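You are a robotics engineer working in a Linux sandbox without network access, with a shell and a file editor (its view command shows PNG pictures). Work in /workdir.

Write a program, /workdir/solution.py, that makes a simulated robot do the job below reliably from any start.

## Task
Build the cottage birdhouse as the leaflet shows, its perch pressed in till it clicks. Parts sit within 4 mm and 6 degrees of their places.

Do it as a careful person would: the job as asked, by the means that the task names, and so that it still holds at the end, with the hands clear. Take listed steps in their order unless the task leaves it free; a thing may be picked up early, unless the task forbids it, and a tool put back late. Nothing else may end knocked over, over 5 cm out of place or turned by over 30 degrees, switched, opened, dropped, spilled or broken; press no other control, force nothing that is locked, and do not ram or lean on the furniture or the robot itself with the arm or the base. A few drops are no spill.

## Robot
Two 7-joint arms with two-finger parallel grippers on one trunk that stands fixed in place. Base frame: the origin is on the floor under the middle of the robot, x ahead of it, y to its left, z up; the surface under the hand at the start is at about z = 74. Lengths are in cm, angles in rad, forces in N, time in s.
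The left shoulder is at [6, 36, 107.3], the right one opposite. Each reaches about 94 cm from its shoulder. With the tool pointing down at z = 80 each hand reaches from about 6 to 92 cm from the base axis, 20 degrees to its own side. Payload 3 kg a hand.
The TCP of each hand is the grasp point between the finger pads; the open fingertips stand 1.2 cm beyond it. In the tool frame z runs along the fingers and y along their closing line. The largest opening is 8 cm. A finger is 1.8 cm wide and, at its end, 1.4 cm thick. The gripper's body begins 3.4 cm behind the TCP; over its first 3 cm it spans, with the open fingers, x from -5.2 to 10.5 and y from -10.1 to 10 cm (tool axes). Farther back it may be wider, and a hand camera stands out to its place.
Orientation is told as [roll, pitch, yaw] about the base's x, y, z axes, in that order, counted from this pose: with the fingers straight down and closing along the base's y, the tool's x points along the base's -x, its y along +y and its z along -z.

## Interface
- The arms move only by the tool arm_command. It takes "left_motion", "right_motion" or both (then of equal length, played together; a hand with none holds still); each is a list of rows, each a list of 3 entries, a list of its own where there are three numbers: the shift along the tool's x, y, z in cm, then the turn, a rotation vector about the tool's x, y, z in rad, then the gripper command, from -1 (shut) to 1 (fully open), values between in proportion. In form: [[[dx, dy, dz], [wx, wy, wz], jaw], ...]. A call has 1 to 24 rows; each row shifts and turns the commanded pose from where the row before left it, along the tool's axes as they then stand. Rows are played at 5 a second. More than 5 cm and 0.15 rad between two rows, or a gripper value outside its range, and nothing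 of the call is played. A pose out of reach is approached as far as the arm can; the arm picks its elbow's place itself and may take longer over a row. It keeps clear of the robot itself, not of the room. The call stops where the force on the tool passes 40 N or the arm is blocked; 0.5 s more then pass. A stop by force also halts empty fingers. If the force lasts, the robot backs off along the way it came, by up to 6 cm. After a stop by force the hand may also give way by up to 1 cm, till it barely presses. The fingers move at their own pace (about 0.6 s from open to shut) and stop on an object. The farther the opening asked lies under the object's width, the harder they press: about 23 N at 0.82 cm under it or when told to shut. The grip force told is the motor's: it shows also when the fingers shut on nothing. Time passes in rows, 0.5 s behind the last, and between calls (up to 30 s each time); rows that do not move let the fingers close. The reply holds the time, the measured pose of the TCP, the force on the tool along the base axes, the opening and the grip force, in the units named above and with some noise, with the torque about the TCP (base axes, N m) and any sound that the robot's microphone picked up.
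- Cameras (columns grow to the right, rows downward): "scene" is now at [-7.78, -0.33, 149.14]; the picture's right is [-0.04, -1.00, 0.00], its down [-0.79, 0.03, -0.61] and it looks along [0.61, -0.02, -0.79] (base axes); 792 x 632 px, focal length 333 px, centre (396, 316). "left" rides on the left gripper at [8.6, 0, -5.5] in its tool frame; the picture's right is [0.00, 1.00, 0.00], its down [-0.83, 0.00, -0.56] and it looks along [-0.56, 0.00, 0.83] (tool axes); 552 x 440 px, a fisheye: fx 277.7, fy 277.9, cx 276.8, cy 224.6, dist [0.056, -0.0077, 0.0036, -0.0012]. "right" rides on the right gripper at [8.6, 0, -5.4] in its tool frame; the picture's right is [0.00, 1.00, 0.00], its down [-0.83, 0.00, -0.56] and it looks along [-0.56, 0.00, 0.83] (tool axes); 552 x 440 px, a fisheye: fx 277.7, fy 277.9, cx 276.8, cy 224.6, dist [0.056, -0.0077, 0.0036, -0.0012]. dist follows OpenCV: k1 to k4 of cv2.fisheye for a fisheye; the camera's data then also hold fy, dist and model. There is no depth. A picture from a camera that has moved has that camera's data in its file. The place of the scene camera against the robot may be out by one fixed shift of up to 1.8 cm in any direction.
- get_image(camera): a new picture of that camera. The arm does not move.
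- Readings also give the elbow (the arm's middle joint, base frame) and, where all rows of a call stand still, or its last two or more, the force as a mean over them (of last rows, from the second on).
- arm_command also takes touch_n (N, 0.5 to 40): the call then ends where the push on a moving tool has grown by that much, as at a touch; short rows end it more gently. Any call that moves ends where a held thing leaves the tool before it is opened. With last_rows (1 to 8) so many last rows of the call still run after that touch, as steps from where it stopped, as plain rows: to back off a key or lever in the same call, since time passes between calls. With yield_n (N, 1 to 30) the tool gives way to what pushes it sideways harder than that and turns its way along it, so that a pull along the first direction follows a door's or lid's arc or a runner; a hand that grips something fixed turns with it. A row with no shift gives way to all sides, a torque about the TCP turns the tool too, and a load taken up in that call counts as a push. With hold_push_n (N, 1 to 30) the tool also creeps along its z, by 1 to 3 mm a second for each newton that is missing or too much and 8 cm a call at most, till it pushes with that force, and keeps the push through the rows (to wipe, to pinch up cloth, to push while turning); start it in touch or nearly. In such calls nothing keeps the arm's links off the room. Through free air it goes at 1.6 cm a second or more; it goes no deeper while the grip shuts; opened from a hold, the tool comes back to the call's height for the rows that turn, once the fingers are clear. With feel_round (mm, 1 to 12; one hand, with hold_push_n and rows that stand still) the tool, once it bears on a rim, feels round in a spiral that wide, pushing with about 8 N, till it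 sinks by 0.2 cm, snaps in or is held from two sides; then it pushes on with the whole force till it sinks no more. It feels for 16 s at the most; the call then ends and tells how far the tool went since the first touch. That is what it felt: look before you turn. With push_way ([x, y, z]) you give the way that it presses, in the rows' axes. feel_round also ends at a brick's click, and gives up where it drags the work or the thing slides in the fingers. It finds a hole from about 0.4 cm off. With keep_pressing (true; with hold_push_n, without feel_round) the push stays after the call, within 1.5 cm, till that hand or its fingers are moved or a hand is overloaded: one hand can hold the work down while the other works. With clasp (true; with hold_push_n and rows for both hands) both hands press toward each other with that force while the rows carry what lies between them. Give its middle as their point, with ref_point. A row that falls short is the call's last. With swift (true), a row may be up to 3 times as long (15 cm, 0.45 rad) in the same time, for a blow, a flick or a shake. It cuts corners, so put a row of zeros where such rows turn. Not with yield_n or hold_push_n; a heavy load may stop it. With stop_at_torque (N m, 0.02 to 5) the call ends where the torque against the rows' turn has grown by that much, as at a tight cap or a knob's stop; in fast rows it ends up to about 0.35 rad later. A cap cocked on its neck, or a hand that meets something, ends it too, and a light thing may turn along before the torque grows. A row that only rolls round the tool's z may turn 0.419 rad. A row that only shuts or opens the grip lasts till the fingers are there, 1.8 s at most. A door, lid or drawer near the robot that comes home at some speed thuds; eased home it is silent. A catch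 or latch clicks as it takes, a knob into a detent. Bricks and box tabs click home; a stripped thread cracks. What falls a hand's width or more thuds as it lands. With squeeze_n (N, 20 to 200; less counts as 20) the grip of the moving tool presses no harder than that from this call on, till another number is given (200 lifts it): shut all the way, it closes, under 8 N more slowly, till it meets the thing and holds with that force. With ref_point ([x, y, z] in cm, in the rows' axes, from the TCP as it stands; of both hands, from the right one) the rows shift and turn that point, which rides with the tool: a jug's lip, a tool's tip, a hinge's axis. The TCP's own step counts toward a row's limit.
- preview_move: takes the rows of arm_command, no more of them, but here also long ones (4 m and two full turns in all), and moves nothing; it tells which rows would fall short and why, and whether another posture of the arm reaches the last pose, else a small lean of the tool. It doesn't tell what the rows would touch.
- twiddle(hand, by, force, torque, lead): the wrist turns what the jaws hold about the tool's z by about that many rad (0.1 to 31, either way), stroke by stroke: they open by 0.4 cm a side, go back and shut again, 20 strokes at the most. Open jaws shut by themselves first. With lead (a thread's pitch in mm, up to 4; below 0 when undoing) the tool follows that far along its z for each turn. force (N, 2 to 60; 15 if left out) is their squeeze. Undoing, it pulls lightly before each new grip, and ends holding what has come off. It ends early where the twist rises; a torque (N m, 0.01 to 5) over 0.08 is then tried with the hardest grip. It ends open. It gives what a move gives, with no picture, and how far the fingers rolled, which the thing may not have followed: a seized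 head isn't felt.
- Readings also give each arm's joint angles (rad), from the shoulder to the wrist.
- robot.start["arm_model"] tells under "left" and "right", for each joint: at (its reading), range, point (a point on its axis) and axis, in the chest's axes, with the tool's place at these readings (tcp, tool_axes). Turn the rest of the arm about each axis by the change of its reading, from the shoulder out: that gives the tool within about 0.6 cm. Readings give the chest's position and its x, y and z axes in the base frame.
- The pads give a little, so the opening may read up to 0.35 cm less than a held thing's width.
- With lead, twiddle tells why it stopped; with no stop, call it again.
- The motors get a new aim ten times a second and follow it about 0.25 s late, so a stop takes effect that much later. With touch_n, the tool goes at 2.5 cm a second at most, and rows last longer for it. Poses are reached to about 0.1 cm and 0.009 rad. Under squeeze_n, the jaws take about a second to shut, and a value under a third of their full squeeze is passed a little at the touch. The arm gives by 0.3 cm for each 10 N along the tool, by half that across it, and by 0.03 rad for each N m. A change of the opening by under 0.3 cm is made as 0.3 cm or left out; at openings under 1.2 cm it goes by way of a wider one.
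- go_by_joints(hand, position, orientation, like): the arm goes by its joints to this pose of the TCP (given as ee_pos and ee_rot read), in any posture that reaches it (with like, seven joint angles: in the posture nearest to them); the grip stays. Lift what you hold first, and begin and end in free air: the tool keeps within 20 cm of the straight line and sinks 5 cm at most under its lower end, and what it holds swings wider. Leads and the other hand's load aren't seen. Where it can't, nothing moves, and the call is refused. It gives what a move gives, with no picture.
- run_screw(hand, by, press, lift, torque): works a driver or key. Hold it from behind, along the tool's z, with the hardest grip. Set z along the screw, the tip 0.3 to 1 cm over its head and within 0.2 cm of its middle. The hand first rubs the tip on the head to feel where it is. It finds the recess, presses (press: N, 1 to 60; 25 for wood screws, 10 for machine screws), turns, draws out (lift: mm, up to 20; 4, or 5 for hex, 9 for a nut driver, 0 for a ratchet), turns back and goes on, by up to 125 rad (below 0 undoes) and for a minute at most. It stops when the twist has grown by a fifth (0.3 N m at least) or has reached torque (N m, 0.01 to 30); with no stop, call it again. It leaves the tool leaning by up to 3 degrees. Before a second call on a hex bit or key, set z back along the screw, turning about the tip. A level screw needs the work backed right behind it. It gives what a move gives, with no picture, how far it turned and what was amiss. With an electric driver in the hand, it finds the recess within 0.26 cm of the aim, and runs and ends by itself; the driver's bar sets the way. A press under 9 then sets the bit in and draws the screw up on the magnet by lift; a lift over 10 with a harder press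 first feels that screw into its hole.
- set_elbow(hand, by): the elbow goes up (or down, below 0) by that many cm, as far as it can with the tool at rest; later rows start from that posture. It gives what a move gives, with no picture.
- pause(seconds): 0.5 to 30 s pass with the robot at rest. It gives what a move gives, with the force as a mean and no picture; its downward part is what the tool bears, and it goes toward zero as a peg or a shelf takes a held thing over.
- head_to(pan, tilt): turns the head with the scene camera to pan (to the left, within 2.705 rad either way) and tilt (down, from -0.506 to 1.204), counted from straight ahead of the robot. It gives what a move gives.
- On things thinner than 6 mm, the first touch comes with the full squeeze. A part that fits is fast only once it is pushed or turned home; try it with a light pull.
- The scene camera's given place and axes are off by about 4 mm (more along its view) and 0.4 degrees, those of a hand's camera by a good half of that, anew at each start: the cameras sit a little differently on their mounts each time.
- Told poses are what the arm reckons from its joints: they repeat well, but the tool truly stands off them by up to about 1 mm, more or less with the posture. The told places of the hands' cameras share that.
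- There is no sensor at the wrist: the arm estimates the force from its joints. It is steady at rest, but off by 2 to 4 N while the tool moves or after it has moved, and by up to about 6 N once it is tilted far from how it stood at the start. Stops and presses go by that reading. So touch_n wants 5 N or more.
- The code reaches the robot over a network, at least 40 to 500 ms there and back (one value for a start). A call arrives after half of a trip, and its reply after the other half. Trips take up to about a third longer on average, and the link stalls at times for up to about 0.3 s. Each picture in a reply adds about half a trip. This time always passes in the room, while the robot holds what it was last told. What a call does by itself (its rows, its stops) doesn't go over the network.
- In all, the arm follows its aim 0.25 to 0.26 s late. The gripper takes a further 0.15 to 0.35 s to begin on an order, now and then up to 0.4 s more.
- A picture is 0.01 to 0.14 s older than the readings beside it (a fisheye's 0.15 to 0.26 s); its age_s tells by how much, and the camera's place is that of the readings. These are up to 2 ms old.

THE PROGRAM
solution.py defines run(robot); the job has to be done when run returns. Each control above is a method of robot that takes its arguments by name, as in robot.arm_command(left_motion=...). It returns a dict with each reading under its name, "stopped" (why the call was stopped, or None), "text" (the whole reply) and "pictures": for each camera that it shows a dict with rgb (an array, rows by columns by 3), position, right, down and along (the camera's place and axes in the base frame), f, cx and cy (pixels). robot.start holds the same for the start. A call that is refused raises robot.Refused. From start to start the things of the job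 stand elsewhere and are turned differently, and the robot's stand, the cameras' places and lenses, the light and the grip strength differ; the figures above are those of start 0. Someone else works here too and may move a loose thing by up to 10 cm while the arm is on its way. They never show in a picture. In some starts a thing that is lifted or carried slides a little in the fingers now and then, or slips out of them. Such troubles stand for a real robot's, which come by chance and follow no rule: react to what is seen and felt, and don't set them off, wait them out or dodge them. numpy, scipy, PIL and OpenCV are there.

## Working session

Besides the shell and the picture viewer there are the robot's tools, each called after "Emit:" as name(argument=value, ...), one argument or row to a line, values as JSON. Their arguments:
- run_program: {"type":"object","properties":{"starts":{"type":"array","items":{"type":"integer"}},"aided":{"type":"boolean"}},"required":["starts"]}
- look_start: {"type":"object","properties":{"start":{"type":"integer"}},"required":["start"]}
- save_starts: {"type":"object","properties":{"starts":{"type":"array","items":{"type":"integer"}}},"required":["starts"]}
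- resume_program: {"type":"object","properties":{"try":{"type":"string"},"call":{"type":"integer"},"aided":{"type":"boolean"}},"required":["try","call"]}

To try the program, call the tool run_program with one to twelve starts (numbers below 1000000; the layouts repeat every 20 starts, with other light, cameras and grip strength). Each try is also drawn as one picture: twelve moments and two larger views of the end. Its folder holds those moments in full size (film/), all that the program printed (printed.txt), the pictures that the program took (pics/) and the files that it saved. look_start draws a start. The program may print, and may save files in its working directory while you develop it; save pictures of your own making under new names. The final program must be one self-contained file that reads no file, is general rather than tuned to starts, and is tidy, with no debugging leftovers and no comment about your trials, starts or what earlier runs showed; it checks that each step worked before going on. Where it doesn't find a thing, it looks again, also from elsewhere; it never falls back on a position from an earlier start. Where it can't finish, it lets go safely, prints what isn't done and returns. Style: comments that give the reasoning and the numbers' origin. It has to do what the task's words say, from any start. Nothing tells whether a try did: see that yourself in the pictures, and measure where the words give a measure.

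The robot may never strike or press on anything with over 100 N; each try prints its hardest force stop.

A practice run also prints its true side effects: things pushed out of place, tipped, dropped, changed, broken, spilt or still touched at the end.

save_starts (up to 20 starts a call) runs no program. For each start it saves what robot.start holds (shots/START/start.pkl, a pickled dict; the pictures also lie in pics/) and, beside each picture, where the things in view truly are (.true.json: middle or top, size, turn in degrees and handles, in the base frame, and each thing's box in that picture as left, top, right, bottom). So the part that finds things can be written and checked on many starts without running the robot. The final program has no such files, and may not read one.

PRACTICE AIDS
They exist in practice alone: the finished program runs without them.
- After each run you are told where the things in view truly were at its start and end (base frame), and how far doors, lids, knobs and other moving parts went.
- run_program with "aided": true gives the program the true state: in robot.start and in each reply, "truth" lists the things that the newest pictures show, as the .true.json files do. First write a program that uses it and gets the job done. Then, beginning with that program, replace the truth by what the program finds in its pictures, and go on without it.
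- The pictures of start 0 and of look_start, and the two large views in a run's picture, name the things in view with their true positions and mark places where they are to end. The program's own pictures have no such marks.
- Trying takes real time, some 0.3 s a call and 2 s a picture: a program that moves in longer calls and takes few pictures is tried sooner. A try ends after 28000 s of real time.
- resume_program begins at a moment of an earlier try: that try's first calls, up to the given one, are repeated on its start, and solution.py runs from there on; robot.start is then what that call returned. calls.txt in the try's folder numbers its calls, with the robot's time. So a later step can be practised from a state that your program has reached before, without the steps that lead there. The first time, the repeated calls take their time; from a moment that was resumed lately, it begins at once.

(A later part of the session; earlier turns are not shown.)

```bash
cd /workdir; ls; wc -l src/*.py dev/*
```

```text
__pycache__
build.sh
dev
pics
runs
shots
solution.py
src
start0
view
   295 src/10_geom.py
   157 src/20_kit.py
   155 src/30_vision.py
   155 src/40_find.py
   159 src/50_arm.py
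   197 src/60_bench.py
   157 src/70_hands.py
   228 src/80_job.py
     1 dev/_cfg.py
     0 dev/cache_leaf0.pkl
     0 dev/cache_leaf1.pkl
     0 dev/cache_leaf10.pkl
     0 dev/cache_leaf11.pkl
     0 dev/cache_leaf12.pkl
     0 dev/cache_leaf13.pkl
     0 dev/cache_leaf14.pkl
     0 dev/cache_leaf15.pkl
     0 dev/cache_leaf16.pkl
     0 dev/cache_leaf17.pkl
     0 dev/cache_leaf18.pkl
     0 dev/cache_leaf19.pkl
     0 dev/cache_leaf2.pkl
     0 dev/cache_leaf3.pkl
     0 dev/cache_leaf4.pkl
     0 dev/cache_leaf5.pkl
     0 dev/cache_leaf6.pkl
     0 dev/cache_leaf7.pkl
     0 dev/cache_leaf8.pkl
     0 dev/cache_leaf9.pkl
    29 dev/e1.py
    29 dev/e2.py
    11 dev/e3.py
    15 dev/e4.py
    18 dev/e5.py
     7 dev/ed.py
    33 dev/geo.py
    67 dev/hook.py
    53 dev/lib0.py
     4 dev/log.sh
     1 dev/m6.pkl
    12 dev/mk.py
   182 dev/old_arm.py
    13 dev/sheet.py
     3 dev/sum.sh
     9 dev/summ.py
    27 dev/t1.py
    26 dev/t2.py
    14 dev/t3.py
    25 dev/t4.py
    13 dev/t5.py
    28 dev/t6.py
    17 dev/t7.py
   130 dev/tools.py
  2270 total
```

```bash
cd /workdir; cat src/10_geom.py src/20_kit.py
```

```text
"""Builds the cottage birdhouse in the order of its leaflet.

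Every joint of the kit has about 0.5 mm of play a side, less than the arms and their cameras are good for as they
come. So each part is found by fitting a model of its edges to the hand cameras' pictures, is measured again in the
fingers together with its seat, and is then tried gently until it goes in.

Lengths are in cm, angles in rad, forces in N. Poses are 4 x 4 matrices in the robot's base frame.
"""
import collections
import functools
import itertools

import cv2
import numpy as np
from scipy.spatial import ConvexHull
from scipy.spatial.transform import Rotation

_DBG = {}  #dbg
def dbg(*a): print('   .', *a)  #dbg
DEG = np.pi / 180
X, Y, Z = np.eye(3)
TABLE = 74.0                                 # height of the table's top, as the robot's description gives it


class Trouble(Exception):
    """A step did not work out; the message says how."""


class Dropped(Trouble):
    """A thing has slipped out of the fingers."""


class OutOfReach(Trouble):
    """There is no way to take a thing as it lies."""


# ---------------------------------------------------------------------------------------------------------- poses

def shift(x=0.0, y=0.0, z=0.0):
    T = np.eye(4)
    T[:3, 3] = x, y, z
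    return T


def turn(axis, angle=1.0):
    T = np.eye(4)
    T[:3, :3] = cv2.Rodrigues(np.asarray(axis, float) * angle)[0]
    return T


def step(d):
    """The pose for six numbers: a shift and a rotation vector."""
    T = turn(d[3:6])
    T[:3, 3] = d[:3]
    return T


def rotvec(T):
    return Rotation.from_matrix(T[:3, :3]).as_rotvec()


def inv(T):
    U = np.eye(4)
    U[:3, :3] = T[:3, :3].T
    U[:3, 3] = -U[:3, :3] @ T[:3, 3]
    return U


def carry(T, points):
    return np.asarray(points, float) @ T[:3, :3].T + T[:3, 3]


def unit(v):
    return v / np.linalg.norm(v, axis=-1, keepdims=True)


def flat(x, y, z, yaw=0.0):
    """The pose of something that stands level."""
    return shift(x, y, z) @ turn(Z, yaw)


def yaw_of(T):
    return np.arctan2(T[1, 0], T[0, 0])


def wrap(angle, period=2 * np.pi):
    return (angle + period / 2) % period - period / 2


def apart(A, B):
    """Distance and angle between two poses."""
    return np.linalg.norm(A[:3, 3] - B[:3, 3]), np.linalg.norm(rotvec(inv(A) @ B))


def within(points, bounds, margin):
    return ((points > bounds[0] + margin) & (points < bounds[1] - margin)).all()


def about(point, T):
    """The turn T, made about a point."""
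    return shift(*point) @ T @ shift(*-np.asarray(point, float))


def raised(T, height):
    return shift(z=height) @ T


def upright(T, like):
    """The pose with the place and the yaw of T, but tilted as `like` is."""
    U = turn(Z, rotvec(T @ inv(like))[2]) @ like
    U[:3, 3] = T[:3, 3]
    return U


DOWN = np.diag([-1.0, 1.0, -1.0, 1.0])       # the tool's axes with the fingers down and closing along y


def tool_at(point, yaw, lean=0.0):
    """A tool pose. The camera trails the heading `yaw`; with a positive `lean` the wrist leans toward that heading,
    which lifts the camera and makes it look more steeply down."""
    return flat(*point, yaw) @ turn(Y, lean) @ DOWN


# --------------------------------------------------------------------------------------------------------- shapes

def box(x0, x1, y0, y1, z0, z1):
    return np.array(list(itertools.product((x0, x1), (y0, y1), (z0, z1))), float)


def ring(radius, n=32):
    a = (np.arange(n) + 0.5) * 2 * np.pi / n
    return radius * np.column_stack([np.cos(a), np.sin(a)])


def rectangle(w, h):
    return np.array([[-w, -h], [w, -h], [w, h], [-w, h]]) / 2


def prism(outline, z0, z1):
    return np.array([[x, y, z] for x, y in outline for z in (z0, z1)], float)


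def plate(outline, y0, y1):
    """An outline in x and z, drawn out along y."""
    return prism(outline, y0, y1)[:, [0, 2, 1]]


def ellipsoid(middle, radii, lean=0.0):
    rings = [[*(p * np.cos(a)), np.sin(a)] for a in np.linspace(-1.4, 1.4, 9) for p in ring(1.0, 20)]
    return carry(shift(*middle) @ turn(Y, lean), np.array(rings) * radii)


def along(a, b, spacing):
    """Points spread over a segment, clear of its ends, where edges round off in a picture."""
    length = np.linalg.norm(b - a)
    n = max(int(round(length / spacing)), min(int(length / 0.11), 6), 1)       # short edges have to count, too
    return a + (b - a) * ((np.arange(n) + 0.5) / n)[:, None]


class Solid:
    """A convex solid, given by its corners and kept as the planes that bound it."""

    def __init__(self, corners):
        self.hull = ConvexHull(corners)
        self.corners = np.asarray(corners, float)
        planes = np.unique(self.hull.equations.round(6), axis=0)
        self.normals, self.offsets = planes[:, :3], planes[:, 3]

    def distance(self, points):
        """Signed distance; off an edge or corner it is too small, which errs on the safe side."""
        return (points @ self.normals.T + self.offsets).max(axis=1)

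    def hides(self, eye, points, grow):
        """Which of the sight lines from `eye` to the points pass through the solid, grown by `grow`?"""
        start = self.normals @ eye + self.offsets - grow
        rate = (points - eye) @ self.normals.T
        rate[np.abs(rate) < 1e-9] = 1e-9
        t = -start / rate
        enters = np.where(rate < 0, t, 0.0).max(axis=1)
        leaves = np.where(rate > 0, t, 1.0).min(axis=1)
        return np.maximum(enters, 0.0) < np.minimum(leaves, 1.0)

    def edges(self):
        """Each edge as its two ends and the normals of the faces that meet there."""
        hull = self.hull
        for i, j in ((i, j) for i in range(len(hull.simplices)) for j in hull.neighbors[i] if i < j):
            n1, n2 = hull.equations[i, :3], hull.equations[j, :3]
            if n1 @ n2 < 0.9999:
                a, b = np.intersect1d(hull.simplices[i], hull.simplices[j])
                yield self.corners[a], self.corners[b], n1, n2


class Shape:
    """A kind of thing, made of convex solids, with points on its edges for fitting it to pictures.

    `tones` names, for all solids or for each, picture channels in which it is brighter than what lies round it.
    Each of the `marks` is a loop drawn on a face: (pose of that face, outline, channel, +1 if the inside is the
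    brighter, else -1). `colour` is what it is sought by, `turns` leave it the same, `extras` are solids without edges.
    """

    def __init__(self, name, solids, tones=None, marks=(), colour=None, turns=(np.eye(4),), extras=(), spacing=0.25):
        self.name, self.turns = name, turns
        self.solids = [Solid(s) for s in (*solids, *extras)]
        self.corners = np.vstack([*solids, *extras])
        self.middle = (self.corners.min(axis=0) + self.corners.max(axis=0)) / 2
        self.radius = np.linalg.norm(self.corners - self.middle, axis=1).max()
        self.patches = [(colour, solids)]    # its colours, the hindmost first
        self.rests = [shift(z=TABLE)]        # the ways in which it can lie on the table
        self.yaws = np.arange(0, 360 / len(turns), 15) * DEG
        self.grasps, self.handles, self.stock = [], [], []
        self.mistakes = []                   # turns that leave it so much the same that they pass from afar
        rows, channels = [], []
        for solid, tone in zip(self.solids, [tones] * len(solids) if isinstance(tones, str) else tones or ()):
            for a, b, n1, n2 in solid.edges():
                points = along(a, b, spacing)
                for other in self.solids:
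                    if other is not solid:   # where two solids join there is no edge to see
                        for nudge in (n1 - n2, n2 - n1):
                            points = points[other.distance(points + 0.02 * nudge) > 0]
                rows += [[*p, *(b - a), *n1, *n2, 0] for p in points]
                channels += [tone] * len(points)
        for face, outline, channel, sign in marks:
            loop = carry(face, np.column_stack([outline, np.zeros(len(outline))]))
            for a, b in zip(loop, np.roll(loop, -1, axis=0)):
                points = along(a, b, spacing)
                rows += [[*p, *(b - a), *face[:3, 2], *np.cross(b - a, face[:3, 2]), sign] for p in points]
                channels += [channel] * len(points)
        rows = np.array(rows).reshape(-1, 13)
        self.points, self.face1, self.mark = rows[:, 0:3], rows[:, 6:9], rows[:, 12]
        self.tangent, self.face2 = unit(rows[:, 3:6]), unit(rows[:, 9:12])
        self.tones = np.array(channels)

    def skin(self):
        """Points all over the surface, for asking how near it comes to something else."""
        spacing, points = np.clip(self.radius / 12, 0.5, 1.2), []
        for solid in self.solids:
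            for a, b, c in solid.corners[solid.hull.simplices]:
                n = int(np.ceil(max(np.linalg.norm(e) for e in (b - a, c - a, c - b)) / spacing))
                points += [a + (b - a) * i / n + (c - a) * j / n for i in range(n + 1) for j in range(n + 1 - i)]
        points = np.array(points)
        return np.vstack([points[np.unique(np.round(points / (0.8 * spacing)), axis=0, return_index=True)[1]],
                          self.corners])

    def distance(self, points, limit):
        """The least distance of the points from the shape, as far as that is under `limit`."""
        low, high = self.corners.min(axis=0) - limit, self.corners.max(axis=0) + limit
        points = points[((points > low) & (points < high)).all(axis=1)]
        return min([limit] + [s.distance(points).min() for s in self.solids if len(points)])

    def hides(self, eye, points, grow):
        return np.any([s.hides(eye, points, grow) for s in self.solids], axis=0)


def gap(shape, pose, other, other_pose, limit):
    """The room between two shapes, as far as that is under `limit`."""
    if np.linalg.norm(carry(pose, shape.middle) - carry(other_pose, other.middle)) > shape.radius + other.radius + limit:
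        return limit
    T = inv(other_pose) @ pose
    return min(other.distance(carry(T, shape.skin), limit), shape.distance(carry(inv(T), other.corners), limit))


def levelled(shape, pose):
    """The nearest pose in which the shape lies on the table."""
    rest = max(shape.rests, key=lambda rest: rest[2, :3] @ pose[2, :3])
    return flat(*pose[:2, 3], 0, yaw_of(pose @ inv(rest))) @ rest


# A way to hold a thing: the tool's pose in its frame, its width there, the opening to come with, how much worse it is.
Grasp = collections.namedtuple('Grasp', 'tool width opening cost', defaults=(0,))


class Thing:
    """Something in the room. Its pose is kept in the frame of its holder: the base, an arm, or the room (None)."""

    def __init__(self, shape, local, holder=None):
        self.shape, self.name, self.local, self.holder = shape, shape.name, local, holder
        self.seat = local                    # where it belongs in its holder
        self.origin = self.goal = None       # once it is picked up: its last holder and seat, and its pose to be

    @property
    def pose(self):
        return self.local if self.holder is None else self.holder.pose @ self.local

    @property
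    def middle(self):
        return carry(self.pose, self.shape.middle)

    @property
    def carrier(self):
        """What holds its holder."""
        return getattr(self.holder, 'holder', None)

    def put(self, pose, holder=None):
        self.local, self.holder = pose if holder is None else inv(holder.pose) @ pose, holder


# -------------------------------------------------------------------------------------------------------- the kit
# All sizes were measured in close pictures of the parts.

FRONT = turn(X, 90 * DEG)                    # a face that looks along -y, with its outline in x and z
SLOPE = np.tan(40 * DEG)                     # pitch of the gables and the roof
HALF_TURNS, QUARTER_TURNS, ANY_TURN = ([turn(Z, 2 * np.pi * k / n) for k in range(n)] for n in (2, 4, 12))

# The base, about the middle of its top. Its front, with the cake and the fences, is toward -y.
BASE_THICK = 2.2
HOUSE = shift(0, 2.5, 0)                     # middle of the house and of the nest's hole
CAKE_HOLE = shift(0, -7.7, 0)
SOCKETS = [shift(x, y, 0) for y in (7.5, -2.5) for x in (5.5, -5.5)]
SLOTS = [shift(x, -8.3, 0) for x in (6.0, -6.0)]
BASE = Shape('base', [box(-10, 10, -10.3, 10.3, -BASE_THICK, 0)], marks=[
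    (np.eye(4), rectangle(20, 20.6), 'G', 1), (HOUSE, ring(2.29, 48), 'G', -1), (CAKE_HOLE, ring(1.59, 36), 'G', -1),
    *[(T, rectangle(1.3, 1.3), 'G', -1) for T in SOCKETS], *[(T, rectangle(6.1, 0.7), 'G', -1) for T in SLOTS]],
    colour='green')
# It is too wide for the jaws, so they reach into its two round holes and hold the wood between them.
BASE.grasps = [Grasp(tool_at((0, -3.05, 0.05), yaw), 6.56, 7.9) for yaw in (0, np.pi)]

# The cake and the plug, about the middle of their feet. The fingertips stay above the depth of their holes.
WELL = 1.4


def stub(radius):
    """A cylinder 3 cm high with a chamfer of 1 mm at its foot."""
    return [np.vstack([prism(ring(radius), 0.1, 3), prism(ring(radius - 0.1), 0, 0.1)])]


CAKE = Shape('seed cake', stub(1.5), 'yellow warm', turns=ANY_TURN, spacing=0.15)
CAKE.patches = [('yellow', [prism(ring(1.5, 12), 0, 3)]), ('seed', [prism(ring(1.3, 12), 2.9, 3)])]
CAKE.grasps = [Grasp(tool_at((0, 0, 2.85), 0), 3.0, 4.6)]
PLUG = Shape('nest plug', stub(2.2), 'warm', [(shift(z=3), ring(1.85), 'R', -1)], turns=ANY_TURN)
PLUG.patches = [('peat', [prism(ring(1.8, 12), 2.9, 3)])]
PLUG.grasps = [Grasp(tool_at((0, 0, 2.85), 0), 4.4, 6.0)]

# A post, about the middle of its shoulder: a core that runs on as the tenon, and four ribs with grooves between.
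POST_TOP, TENON = 10.6, 1.2
POST = Shape('corner post', [box(-0.6, 0.6, -0.6, 0.6, -TENON, POST_TOP)] + [
    box(0.35 * x, 1.1 * x, 0.35 * y, 1.1 * y, 0, POST_TOP) for x in (-1, 1) for y in (-1, 1)],
    'white', colour='white', turns=QUARTER_TURNS)
POST.grasps = [Grasp(tool_at((0, 0, POST_TOP - 1.5), 0), 2.2, 3.6)]

# The walls, about the middle of their feet, with their faces toward -y and +y.
PEAK = 16.2


def wall(half, *top):
    """A wall's plate, from half its width and the right half of its top. Its lower corners are chamfered."""
    side = [(half - 0.2, 0), (half, 0.2), *top]
    return plate(side + [(-x, z) for x, z in side], -0.3, 0.3)


GABLE_PLATE = wall(4.85, (4.85, PEAK - 4.85 * SLOPE), (0, PEAK))
GABLE = Shape('gable wall', [GABLE_PLATE], 'blue', colour='blue', turns=HALF_TURNS)
GABLE.grasps = [Grasp(tool_at((0, 0, PEAK - 2.1), 0), 0.6, 2.6)]
BOSS = shift(0, -1.2, 6.0)                   # mouth of the perch's hole, in the boss on the entrance wall
ENTRANCE = Shape('entrance wall', [GABLE_PLATE, carry(BOSS, plate(ring(1.0, 20), 0, 1.0))], ['blue', 'R'],
                 [(BOSS @ FRONT, ring(0.35, 12), 'R', -1)])
ENTRANCE.patches = [('blue', [GABLE_PLATE])]
ENTRANCE.grasps = [Grasp(T @ GABLE.grasps[0].tool, 0.6, 2.6) for T in HALF_TURNS]
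WINDOW = Shape('window wall', [wall(4.35, (4.35, 11))], 'blue', colour='blue', turns=HALF_TURNS)
# Next to the taller entrance wall in the rack, the hand's body has to lie along the slope of that wall's gable.
WINDOW.grasps = [Grasp(tool_at((0, 0, 9.7), 0), 0.6, 2.6),
                 Grasp(tool_at((-2.2, 0, 10.9), 0, -40 * DEG), 0.6, 2.6, cost=2),
                 Grasp(tool_at((2.2, 0, 10.9), 0, 40 * DEG), 0.6, 2.6, cost=4)]

# A fence, likewise. Held by its edges it faces the camera; the lean keeps the hand's body off the perch.
SLOT_DEPTH = 1.4
PICKET = np.array([(-0.525, 1.8), (0.525, 1.8), (0.525, 5.1), (0, 5.7), (-0.525, 5.1)])
FENCE = Shape('picket fence', [plate(PICKET + (x, 0), -0.3, 0.3) for x in (-2.475, -0.825, 0.825, 2.475)] + [
    np.vstack([box(-3, 3, -0.3, 0.3, 0.1, 1.85), box(-3, 3, -0.2, 0.2, 0, 0.1)])], 'white', colour='white',
    turns=HALF_TURNS, extras=[box(-2.9, 2.9, -0.15, 0.15, 3.8, 4.5)], spacing=0.2)
FENCE.grasps = [Grasp(tool_at((0, 0, 5.0), 90 * DEG, -lean * DEG), 6.0, 7.2, cost=abs(lean - 20) / 5)
                for lean in (20, 28)]

# The perch, about the middle of its shoulder, with the tenon toward +y. It is eight-sided. The hand has to lean back
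# from the wall so that its camera clears the gable; the pads' lowest corners then come to 0.12 above the table.
PERCH_HALF, PERCH_TENON = 0.6, 0.8
PERCH = Shape('perch', [plate(ring(0.65, 8), -3.8, 0), plate(ring(0.35, 16), -0.1, PERCH_TENON)], 'R warm',
              colour='wood', spacing=0.15)
PERCH.grasps = [Grasp(tool_at((0, -2.4, 1.0), -90 * DEG, 45 * DEG), 1.2, 2.8)]
PERCH.handles = [Grasp(tool_at((0, -1.9, 0.78), yaw * DEG), 1.2, 2.6) for yaw in (90, -90)]

# The roof, about the hole in the top of its ridge, which runs along y.
ROOF_HIGH, ROOF_THICK = 10.0, 2.65           # from the ridge's top to the eaves, and to the top of the hollow under it
RIDGE = box(-0.9, 0.9, -7.5, 7.5, -2.45, 0)
SLABS = [plate([(0, -ROOF_THICK), (8.45 * s, -ROOF_HIGH), (8.9 * s, -9.45), (0, -1.7)], -7.5, 7.5) for s in (-1, 1)]
ROOF = Shape('roof', [RIDGE, *SLABS], ['white', 'red', 'red'], [(np.eye(4), ring(0.35, 12), 'G', -1)], turns=HALF_TURNS)
ROOF.patches = [('red', SLABS), ('white', [RIDGE])]
ROOF.grasps = [Grasp(tool_at((0, 0, -0.6), 90 * DEG), 1.8, 3.4)]

# The finch, about the foot of its collar, with its head toward +x and its peg toward -z.
PEG = 1.3
FINCH_BODY = [ellipsoid((0, 0, 1.85), (1.78, 0.9, 1.22)), ellipsoid((1.35, 0, 3.35), (0.82, 0.82, 0.82)),
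              ellipsoid((-2.05, 0, 2.65), (1.0, 0.45, 0.36))]
FINCH = Shape('finch', FINCH_BODY + [prism(ring(0.7, 16), 0, 0.8), prism(ring(0.3, 12), -PEG, 0.1)],
              ['yellow unblue'] * 3 + ['R unblue'] * 2, spacing=0.15)
FINCH.patches = [('yellow', FINCH_BODY)]
# It lies on a flank and is held from head to tail, at its longest: the jaws squeeze it out if they are 5 mm off that.
# A hand that leans toward its back by 45 degrees has it upright when it leans the other way.
ON_FLANK = [turn(X, roll * DEG) for roll in (90, -90)]
FINCH.grasps = [Grasp(shift(-0.35, 0, 2.45) @ inv(T) @ tool_at((0, -0.2 * side, 0.7), -90 * side * DEG, 45 * DEG), 4.75, 6.4)
                for T, side in zip(ON_FLANK, (1, -1))]
FINCH.handles = [Grasp(shift(-0.35, 0, 2.45) @ inv(T) @ tool_at((0, 0, 0.45), yaw * DEG), 4.75, 6.4)
                 for T in ON_FLANK for yaw in (90, -90)]

# The room that the finished house takes up, in the base's frame.
HOUSE_SPACE = Shape('house', [BASE.corners, box(-9, 9, -9, 10, 0, 19)])

# How each loose thing lies on the table, but for its place and yaw.
BASE.rests = [shift(z=TABLE + BASE_THICK)]
ROOF.rests = [shift(z=TABLE + ROOF_HIGH)]
PERCH.rests = [shift(z=TABLE + PERCH_HALF)]
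FINCH.rests = [shift(z=TABLE + 0.9) @ T for T in ON_FLANK]
PERCH.mistakes = [about(PERCH.middle, turn(Z, np.pi))]
FINCH.mistakes = [about((0, 0, 1.85), turn(axis, np.pi)) for axis in (X, Y, Z)]


def rack(name, outline, stock):
    """A wooden rack, about its middle on the table, with the (shape, pose) of each part that stands in it."""
    block = box(*outline, 0, 2.2)
    shape = Shape(name, [block], marks=[(shift(z=2.2), np.array(outline)[[[0, 2], [1, 2], [1, 3], [0, 3]]], 'R', 1)])
    shape.patches = [('rack', [block]), (stock[0][0].patches[0][0], [carry(T, part.corners) for part, T in stock])]
    shape.stock = stock
    return shape


POST_RACK = rack('rack of the posts', (-2.5, 2.5, -11.5, 11.5), [(POST, shift(0, y, 2.1)) for y in (-8.7, -2.9, 2.9, 8.7)])
WALL_RACK = rack('rack of the walls', (-6.1, 6.1, -11.5, 11.5), [
    (part, shift(0, y, 0.8)) for part, y in ((WINDOW, -9), (WINDOW, -3), (ENTRANCE, 3), (GABLE, 9))])
FENCE_RACK = rack('rack of the fences', (-4.3, 10.55, -4.75, 4.75), [(FENCE, shift(0, y, 0.6)) for y in (-2.6, 2.6)])

FENCE_RACK.mistakes = HALF_TURNS[1:]

# The leaflet faces the robot and leans back from its foot by 30 degrees. The table stands square to the robot.
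LEAFLET = Shape('leaflet', [prism([(0, 0), (15, 0), (15, 27), (0, 0.5)], -21, 21)[:, [2, 0, 1]]], colour='white')
LEAFLET.yaws = np.array([-100, -90, -80]) * DEG
TABLE_SIZE = (72, 126)

# The hand, in the tool's frame (z along the fingers): body, the box on one side, camera and its stalk, wrist.
HAND_SOLIDS = [np.vstack([box(-1.9, 1.9, -10.1, 10.1, -11.2, -3.4), box(-3.2, 3.2, -3.2, 3.2, -11.2, -9.0)]),
               box(-5.2, -2.5, -1.8, 1.8, -8.5, -4.8),
               plate([(7.4, -6.7), (9.7, -5.2), (11.4, -7.3), (9.2, -8.9)], -1.5, 1.5),
               plate([(2.5, -9.4), (8.5, -7.0), (8.5, -8.2), (2.5, -10.6)], -0.6, 0.6),
               prism(ring(5.0, 12), -26, -11.2)]
HAND, PALM = Shape('hand', HAND_SOLIDS), Shape('palm', HAND_SOLIDS[:1])


@functools.lru_cache(maxsize=None)
def fingers(opening):
    """Each finger is a straight end with the pad, and a root that slants outward."""
    end = box(-0.9, 0.9, 0, 1.4, -1.0, 1.2)
    root = np.vstack([box(-0.95, 0.95, 0.7, 1.5, -1.0, -0.9), box(-1.05, 1.05, 1.0, 2.65, -3.5, -3.0)])
    return Shape('fingers', [(s + [0, opening / 2, 0]) * [1, side, 1] for side in (-1, 1) for s in (end, root)])
```

```bash
cd /workdir; cat src/30_vision.py src/40_find.py
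```

```text
# ------------------------------------------------------------------------------------------------------- pictures

class View:
    """One picture with its camera."""

    def __init__(self, picture):
        self.rgb = picture['rgb'].astype(np.float32)
        self.light = (self.rgb / self.rgb.mean()) ** 2.2           # only in linear light does blur leave edges in place
        self.focal = np.array([picture['f'], picture.get('fy', picture['f'])])
        self.centre = np.array([picture['cx'], picture['cy']]) - 0.5   # told from the first pixel's corner
        self.dist = picture['dist'] if picture.get('model') == 'fisheye' else None
        self.pose = shift(*picture['position'])
        axes = np.column_stack([picture[k] for k in ('right', 'down', 'along')])
        self.pose[:3, :3] = Rotation.from_matrix(axes).as_matrix()
        self.screens = []                    # (shape, pose) of what rides with the camera and blocks its view
        self.arm = self.tool = self.search = None
        self.channels = {}

    def pixels(self, points):
        """Where points, given in the camera's frame, fall in the picture."""
        xy, z = points[..., :2], points[..., 2:]
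        if self.dist is None:
            return self.centre + self.focal * xy / np.maximum(z, 1e-3)
        r = np.linalg.norm(xy, axis=-1, keepdims=True) + 1e-9
        angle = np.minimum(np.arctan2(r, z), 1.5)
        return self.centre + self.focal * xy / r * angle * np.polyval([*self.dist[::-1], 1.0], angle ** 2)

    def project(self, points):
        return self.pixels(carry(inv(self.pose), points))

    def sight(self, uv):
        """The direction, in the room, in which a pixel looks."""
        xy = (uv - self.centre) / self.focal
        if self.dist is not None:
            r = angle = np.linalg.norm(xy) + 1e-9
            for _ in range(5):
                angle = r / np.polyval([*self.dist[::-1], 1.0], angle ** 2)
            xy = xy / r * np.tan(min(angle, 1.5))
        return self.pose[:3, :3] @ unit(np.array([*xy, 1.0]))

    def shows(self, uv, margin=3):
        """Which pixels lie in the picture? A fisheye's corners are black beyond 1.07 rad from its axis."""
        size = np.array(self.rgb.shape[1::-1])
        inside = ((uv >= margin) & (uv < size - 1 - margin)).all(axis=-1)
        if self.dist is not None:
            inside &= np.linalg.norm((uv - self.centre) / self.focal, axis=-1) < 1.1
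        return inside

    def channel(self, name):
        if name not in self.channels:
            mixes = {'R': (1, 0, 0), 'G': (0, 1, 0), 'white': (0, 0, 1), 'blue': (-1, 0, 1), 'yellow': (0.5, 0.5, -0.4),
                     'red': (0.6, -1.2, 0), 'warm': (1, -1, 0), 'unblue': (0, 0, -1), 'grey': (0.3, 0.4, 0.3)}
            self.channels[name] = self.light @ np.array(mixes[name], np.float32)
        return self.channels[name]


def sample(image, uv):
    """The image's values at a two-dimensional array of pixel places."""
    uv = uv.astype(np.float32)
    return cv2.remap(image, uv[..., 0], uv[..., 1], cv2.INTER_CUBIC, borderMode=cv2.BORDER_REPLICATE)


class Sighting:
    """The edge points of a shape that a view should show, and where the picture has edges near them."""

    def __init__(self, view, shape, in_camera, screens, creases):
        eye = inv(in_camera)[:3, 3]
        sight = eye - shape.points
        sight /= np.linalg.norm(sight, axis=1, keepdims=True)
        facing1, facing2 = (sight * shape.face1).sum(axis=1), (sight * shape.face2).sum(axis=1)
        is_mark = shape.mark != 0
        outline = (facing1 > 0) != (facing2 > 0)
        crease = (np.minimum(facing1, facing2) > 0.15) & ((shape.face1 * shape.face2).sum(axis=1) < 0.5)
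        use = np.where(is_mark, facing1 > 0.2, outline | (crease & creases))
        use &= np.abs((sight * shape.tangent).sum(axis=1)) < 0.97
        uv = view.pixels(carry(in_camera, shape.points))
        use &= view.shows(uv) & (carry(in_camera, shape.points)[:, 2] > 1)
        k = np.flatnonzero(use)
        k = k[~shape.hides(eye, shape.points[k] + 0.03 * sight[k], -0.005)]
        for other, pose in screens:
            to_other = inv(pose) @ view.pose @ in_camera
            k = k[~other.hides(carry(to_other, eye), carry(to_other, shape.points[k]), 0.2)]
        self.view, self.points, self.tones = view, shape.points[k], shape.tones[k]
        self.k = k  #dbg
        ahead = view.pixels(carry(in_camera, self.points + 0.01 * shape.tangent[k])) - uv[k]
        ahead /= np.linalg.norm(ahead, axis=1, keepdims=True)
        outward = np.where(is_mark[k, None], shape.face2[k], shape.face1[k] + shape.face2[k])
        outward = view.pixels(carry(in_camera, self.points + 0.01 * outward)) - uv[k]
        self.normal = ahead[:, ::-1] * [1, -1]
        self.normal *= np.where((self.normal * outward).sum(axis=1) < 0, -1, 1)[:, None]
        self.sign = np.where(is_mark, shape.mark, outline)[k]      # 0: either side may be the brighter
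        self.uv = uv[k]

    def search(self, reach):
        """Takes for each point the best edge within `reach` pixels across it: strong, near and the right way round."""
        if not len(self.points):
            self.found, self.weight, self.seen = np.zeros(0, bool), np.zeros(0), self.uv
            return
        t = np.arange(-reach - 1.5, reach + 1.51, 0.5)
        line = self.uv[:, None] + t[:, None] * self.normal[:, None]
        beside = self.normal[:, None, ::-1] * [1, -1]
        drop = np.zeros((len(line), len(t) - 4))
        for tones in np.unique(self.tones):
            for signed in (True, False):
                k = np.flatnonzero((self.tones == tones) & ((self.sign != 0) == signed))
                for tone in (tones.split() if signed else ['G']) if len(k) else ():
                    profile = np.mean([sample(self.view.channel(tone), line[k] + s * beside[k]) for s in (-1, 0, 1)], axis=0)
                    change = profile[:, :-4] - profile[:, 4:]
                    drop[k] = np.maximum(drop[k], change * self.sign[k, None] if signed else np.abs(change))
        # A step is judged as the eye and the grain see it, against the brightness round it.
        drop /= 2.2 * np.maximum(sample(self.view.channel('grey'), line).mean(axis=1, keepdims=True), 0.05) ** 0.55
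        t, left, middle, right = t[3:-3], drop[:, :-2], drop[:, 1:-1], drop[:, 2:]
        merit = np.minimum(middle, 0.25) * np.exp(-0.5 * (t / reach) ** 2) * ((middle >= left) & (middle > right))
        rows, best = np.arange(len(merit)), merit.argmax(axis=1)
        left, middle, right = left[rows, best], middle[rows, best], right[rows, best]
        offset = t[best] + 0.25 * (right - left) / np.maximum(2 * middle - left - right, 1e-6)
        self.found = merit[rows, best] > 0.025                     # the grain makes steps of about 0.02
        self.weight = self.found * np.clip(middle / 0.15, 0, 1) * np.where(self.sign == 0, 0.5, 1.0)
        self.seen = self.uv + np.where(self.found, offset, 0.0)[:, None] * self.normal

    def misses(self, in_camera):
        return ((self.view.pixels(carry(in_camera, self.points)) - self.seen) * self.normal).sum(axis=1)


def align(subjects, place, spread, reaches=(8, 5, 3, 2, 2), creases=True):
    """Moves models till their edges lie on the pictures' edges.

    `subjects` lists (view, shape, screens); place(x) gives each shape's pose in its camera for the unknowns x, whose
    likely sizes are `spread`. Returns x and, for each subject, the share of its edge points that the picture bears out.
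    """
    # Blur and glare make a thing look a little larger or smaller than it is. That is one more unknown for each.
    n, spread = len(spread), np.r_[spread, [0.4] * len(subjects)]
    x = np.zeros(len(spread))
    for reach in reaches:
        sightings = [Sighting(view, shape, T, screens, creases and reach <= 2)
                     for (view, shape, screens), T in zip(subjects, place(x[:n]))]
        if sum(len(s.points) for s in sightings) < 8:
            return x[:n], np.zeros(len(subjects))
        for s in sightings:
            s.search(reach)
        weight = np.concatenate([s.weight for s in sightings])

        def misses(x):
            return np.concatenate([s.misses(T) + grown * s.sign for s, T, grown in zip(sightings, place(x[:n]), x[n:])])

        miss, start = misses(x), x.copy()
        J = np.column_stack([(misses(x + 1e-4 * e) - miss) / 1e-4 for e in np.eye(len(x))])
        for scale in (0.6, 0.4, 0.25, 0.2, 0.2):
            w = weight / (1 + ((miss + J @ (x - start)) / (scale * reach)) ** 2) ** 2
            # Neighbouring points share their errors, so each counts as if it were good to a whole pixel only.
            x = np.linalg.solve(J.T @ (w[:, None] * J) + np.diag(spread ** -2.0), J.T @ (w * (J @ start - miss)))
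    _DBG['align'] = sightings, place(x[:n]), J, w; _DBG['x'] = x  #dbg
    good = np.split(np.abs(misses(x)) < 1.0, np.cumsum([len(s.points) for s in sightings]))
    return x[:n], np.array([np.sum(s.found & ok) / max(len(ok), 20) for s, ok in zip(sightings, good)])


# -------------------------------------------------------------------------------------------------- finding things

# Each colour as ranges of log(red / green), log(blue / green) and log(green), all counted from the table's brown. That
# takes out the light's and the camera's cast. The ranges lie round what the parts show, with room for shade.
COLOURS = {'table': ((-0.16, 0.16), (-0.2, 0.2), (-1.0, 0.7)), 'green': ((-1.3, -0.65), (-0.45, 0.25), (-0.4, 3)),
           'blue': ((-1.4, -0.65), (0.42, 1.4), (-0.4, 3)), 'white': ((-0.66, -0.18), (0.06, 0.8), (0.2, 3)),
           'red': ((0.6, 2.0), (0.1, 1.3), (-2, 1)), 'yellow': ((-0.45, 0.25), (-2.5, -0.65), (-0.3, 3)),
           'seed': ((-0.5, -0.18), (-0.45, 0.17), (0.95, 3)), 'wood': ((-0.13, 0.25), (-0.65, -0.12), (0.2, 1.4)),
           'rack': ((-0.08, 0.3), (-0.7, -0.17), (-0.7, 1.4)), 'peat': ((-0.32, -0.03), (0.09, 0.45), (-1.3, -0.15))}


def likeness(logs, colour):
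    """For each pixel, from 0 to 1, how well it agrees with a colour."""
    low, high = np.array(COLOURS[colour], np.float32).T
    return np.clip(0.5 + np.minimum(logs - low, high - logs) / np.float32([0.1, 0.12, 0.3]), 0, 1).min(axis=-1)


class Search:
    """Seeks things in one view by their colours and silhouettes."""

    def __init__(self, view, table=None):
        self.view, self.bounds, self.maps = view, table, {}
        light = cv2.GaussianBlur(view.light, (0, 0), 0.8) + 0.01
        logs = np.log(light / light[..., 1:2])[..., [0, 2, 1]]
        logs[..., 2] = np.log(light[..., 1])
        # The table's brown is the commonest one straight ahead; then its slow changes over the picture are followed.
        uv = view.project(np.mgrid[40:90, -50:50, TABLE:TABLE + 1].reshape(3, -1).T)
        ahead = logs[tuple(uv[view.shows(uv)].astype(int).T[::-1])]
        brown = ahead[(ahead[:, 0] > 0.3) & (ahead[:, 0] < 1.3) & (ahead[:, 1] < -0.3)]
        logs -= np.median(brown, axis=0) if len(brown) else 0
        self.bare = likeness(logs, 'table')
        self.logs = logs - cv2.blur(logs * self.bare[..., None], (61, 61)) / (cv2.blur(self.bare, (61, 61))[..., None] + 0.02)
        self.open = np.ones(logs.shape[:2], np.uint8)              # the pixels that nothing else accounts for
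        if table is not None:
            rim = carry(shift(*table.mean(axis=0), TABLE), np.column_stack([
                rectangle(*(np.array(TABLE_SIZE) + 3)), np.zeros(4)]))
            rim = np.vstack([along(a, b, 2.0) for a, b in zip(rim, np.roll(rim, -1, axis=0))])
            self.open = cv2.fillPoly(self.open * 0, [view.project(rim).astype(np.int32)], 1)
        self.field = self.open

    def reopen(self, known):
        """Leaves all to the search but what the hand and the known things, given as (shape, pose), hide."""
        self.open = self.field.copy()
        for shape, pose in self.view.screens + known:
            self.cover(shape, pose)

    def like(self, colour):
        if colour not in self.maps:
            self.maps[colour] = likeness(self.logs, colour)
        return self.maps[colour]

    def table(self):
        """The table's nearest right and farthest left corner: where a rectangle of its size is most like it."""
        grid = np.stack(np.meshgrid(np.arange(10, 125.0), np.arange(-90, 90.0), [TABLE], indexing='ij'), axis=-1)[:, :, 0]
        like = sample(self.bare, self.view.project(grid)) - 0.3
        fits = cv2.matchTemplate(like, np.ones(TABLE_SIZE, np.float32), cv2.TM_CCORR)
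        corner = grid[np.unravel_index(fits.argmax(), fits.shape)][:2]
        return np.array([corner, corner + TABLE_SIZE])

    def paint(self, image, outlines, value, origin=(0, 0)):
        for uv in outlines:
            cv2.fillConvexPoly(image, cv2.convexHull(np.int32(16 * (uv - origin))), value, cv2.LINE_8, 4)

    def cover(self, shape, pose):
        """Takes a known thing out of the search. Its edges are drawn piece by piece, as a fisheye bends them."""
        free = np.ones_like(self.open)
        for solid in shape.solids:
            points = solid.corners[solid.hull.simplices]
            points = np.concatenate([points, (points + np.roll(points, 1, axis=1)) / 2], axis=1)
            self.paint(free, self.view.project(carry(pose, points)), 0)
        self.open &= cv2.erode(free, np.ones((5, 5), np.uint8))

    def overlap(self, shape, pose):
        """From 0 to 1, how well each of the shape's colours fills its silhouette and keeps within it."""
        outlines = [[self.view.project(carry(pose, s)) for s in solids] for _, solids in shape.patches]
        uv = np.vstack([uv for patch in outlines for uv in patch])
        band = int(np.clip(0.15 * np.ptp(uv, axis=0).max(), 3, 8))
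        low = np.maximum(uv.min(axis=0) - band, 0).astype(int)
        high = np.minimum(uv.max(axis=0) + band + 1, self.open.shape[::-1]).astype(int)
        if (high - low < 2 * band).any():
            return 0.0
        window = np.s_[low[1]:high[1], low[0]:high[0]]
        labels, score = np.zeros_like(self.open[window]), 1.0
        for k, patch in enumerate(outlines):
            self.paint(labels, patch, k + 1, low)
        for k, (colour, _) in enumerate(shape.patches):
            inside, like = np.uint8(labels == k + 1), self.like(colour)[window] * self.open[window]
            near = cv2.dilate(inside, np.ones((2 * band + 1, 2 * band + 1), np.uint8))
            area = (inside * (0.4 + 0.6 * self.open[window])).sum()            # what is hidden counts a little against
            score *= 2 * (like * inside).sum() / (area + (like * near).sum() + 1)
        return score ** (1 / len(shape.patches))

    def seeds(self, shape, rest):
        """Places to start from, under the thickest clusters of each of the shape's colours: (place, pose about it)."""
        size = 0.4 * shape.radius * self.view.focal[0] / (1.2 * (self.view.pose[2, 3] - TABLE))
        for colour, solids in shape.patches:
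            middle = carry(rest, np.vstack(solids).mean(axis=0))
            dense = cv2.GaussianBlur(self.like(colour) * self.open, (0, 0), np.clip(size, 1.5, 20))
            rows, columns = np.nonzero((dense == cv2.dilate(dense, np.ones((7, 7)))) & (dense > 0.03))
            for k in np.argsort(-dense[rows, columns])[:4]:
                sight = self.view.sight(np.array([columns[k], rows[k]]))
                if sight[2] < -0.2:
                    point = self.view.pose[:3, 3] + sight * (middle[2] - self.view.pose[2, 3]) / sight[2]
                    yield point[:2], shift(-middle[0], -middle[1]) @ rest

    def sharpen(self, shape, pose):
        """Fits the edges of a shape that lies on the table, and of what stands in it. Returns support and pose."""
        parts, frame = [(shape, np.eye(4))] + shape.stock, shift(*carry(pose, shape.middle))

        def moved(x):
            return frame @ flat(x[0], x[1], 0, x[2]) @ inv(frame) @ pose

        subjects = [(self.view, part, self.view.screens + [(other, pose @ U) for other, U in parts if U is not T])
                    for part, T in parts]
        x, support = align(subjects, lambda x: [inv(self.view.pose) @ moved(x) @ T for _, T in parts],
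                           [0.5, 0.5, 0.1], (4, 3, 2))
        return support.mean(), moved(x)


def find(shape, searches):
    """The pose in which the shape best matches all the views, or None if it matches none of them well."""
    def score(place, rest):
        if np.abs(wrap(yaw_of(place) - shape.yaws)).min() > 10 * DEG and not len(shape.points):
            return 0.0
        corners = carry(place @ rest, shape.corners)[:, :2]
        if searches[0].bounds is not None and not within(corners, searches[0].bounds, -3):
            return 0.0
        return sum(search.overlap(shape, place @ rest) ** 2 for search in searches)

    starts, found = [], []
    for point, rest in (seed for search in searches for rest in shape.rests for seed in search.seeds(shape, rest)):
        tries = [flat(*point, 0, yaw) for yaw in shape.yaws]
        starts += sorted(((score(place, rest), place, rest) for place in tries), key=lambda t: -t[0])[:3]
    for best, place, rest in sorted(starts, key=lambda t: -t[0])[:10]:
        # The longest stride is about the pitch of a rack, where the match has false peaks.
        for stride in np.array([0.45, 0.16, 0.08, 0.04, 0.45, 0.08, 0.04, 0.02]) * max(shape.radius, 4):
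            moves = [flat(x, y, 0, yaw / shape.radius) for x, y, yaw in stride * np.vstack([np.eye(3), -np.eye(3)])]
            for _ in range(6):
                better, moved = max(((score(place @ move, rest), place @ move) for move in moves), key=lambda m: m[0])
                if better <= best:
                    break
                best, place = better, moved
        found.append((best, place, rest))
    best, place, rest = max(found, key=lambda f: f[0], default=(0, None, None))
    if best == 0:
        return None
    search = max(searches, key=lambda s: s.overlap(shape, place @ rest))
    overlap = search.overlap(shape, place @ rest)
    if overlap < 0.45 or not len(shape.points):
        return place @ rest if overlap >= 0.45 else None
    # Some silhouettes hardly change with a quarter or half turn, as the base's and the perch's. The edges decide.
    tries = [place @ T @ rest for T in QUARTER_TURNS if search.overlap(shape, place @ T @ rest) > 0.8 * overlap]
    return max((search.sharpen(shape, T) for T in tries), key=lambda t: t[0])[1]
```

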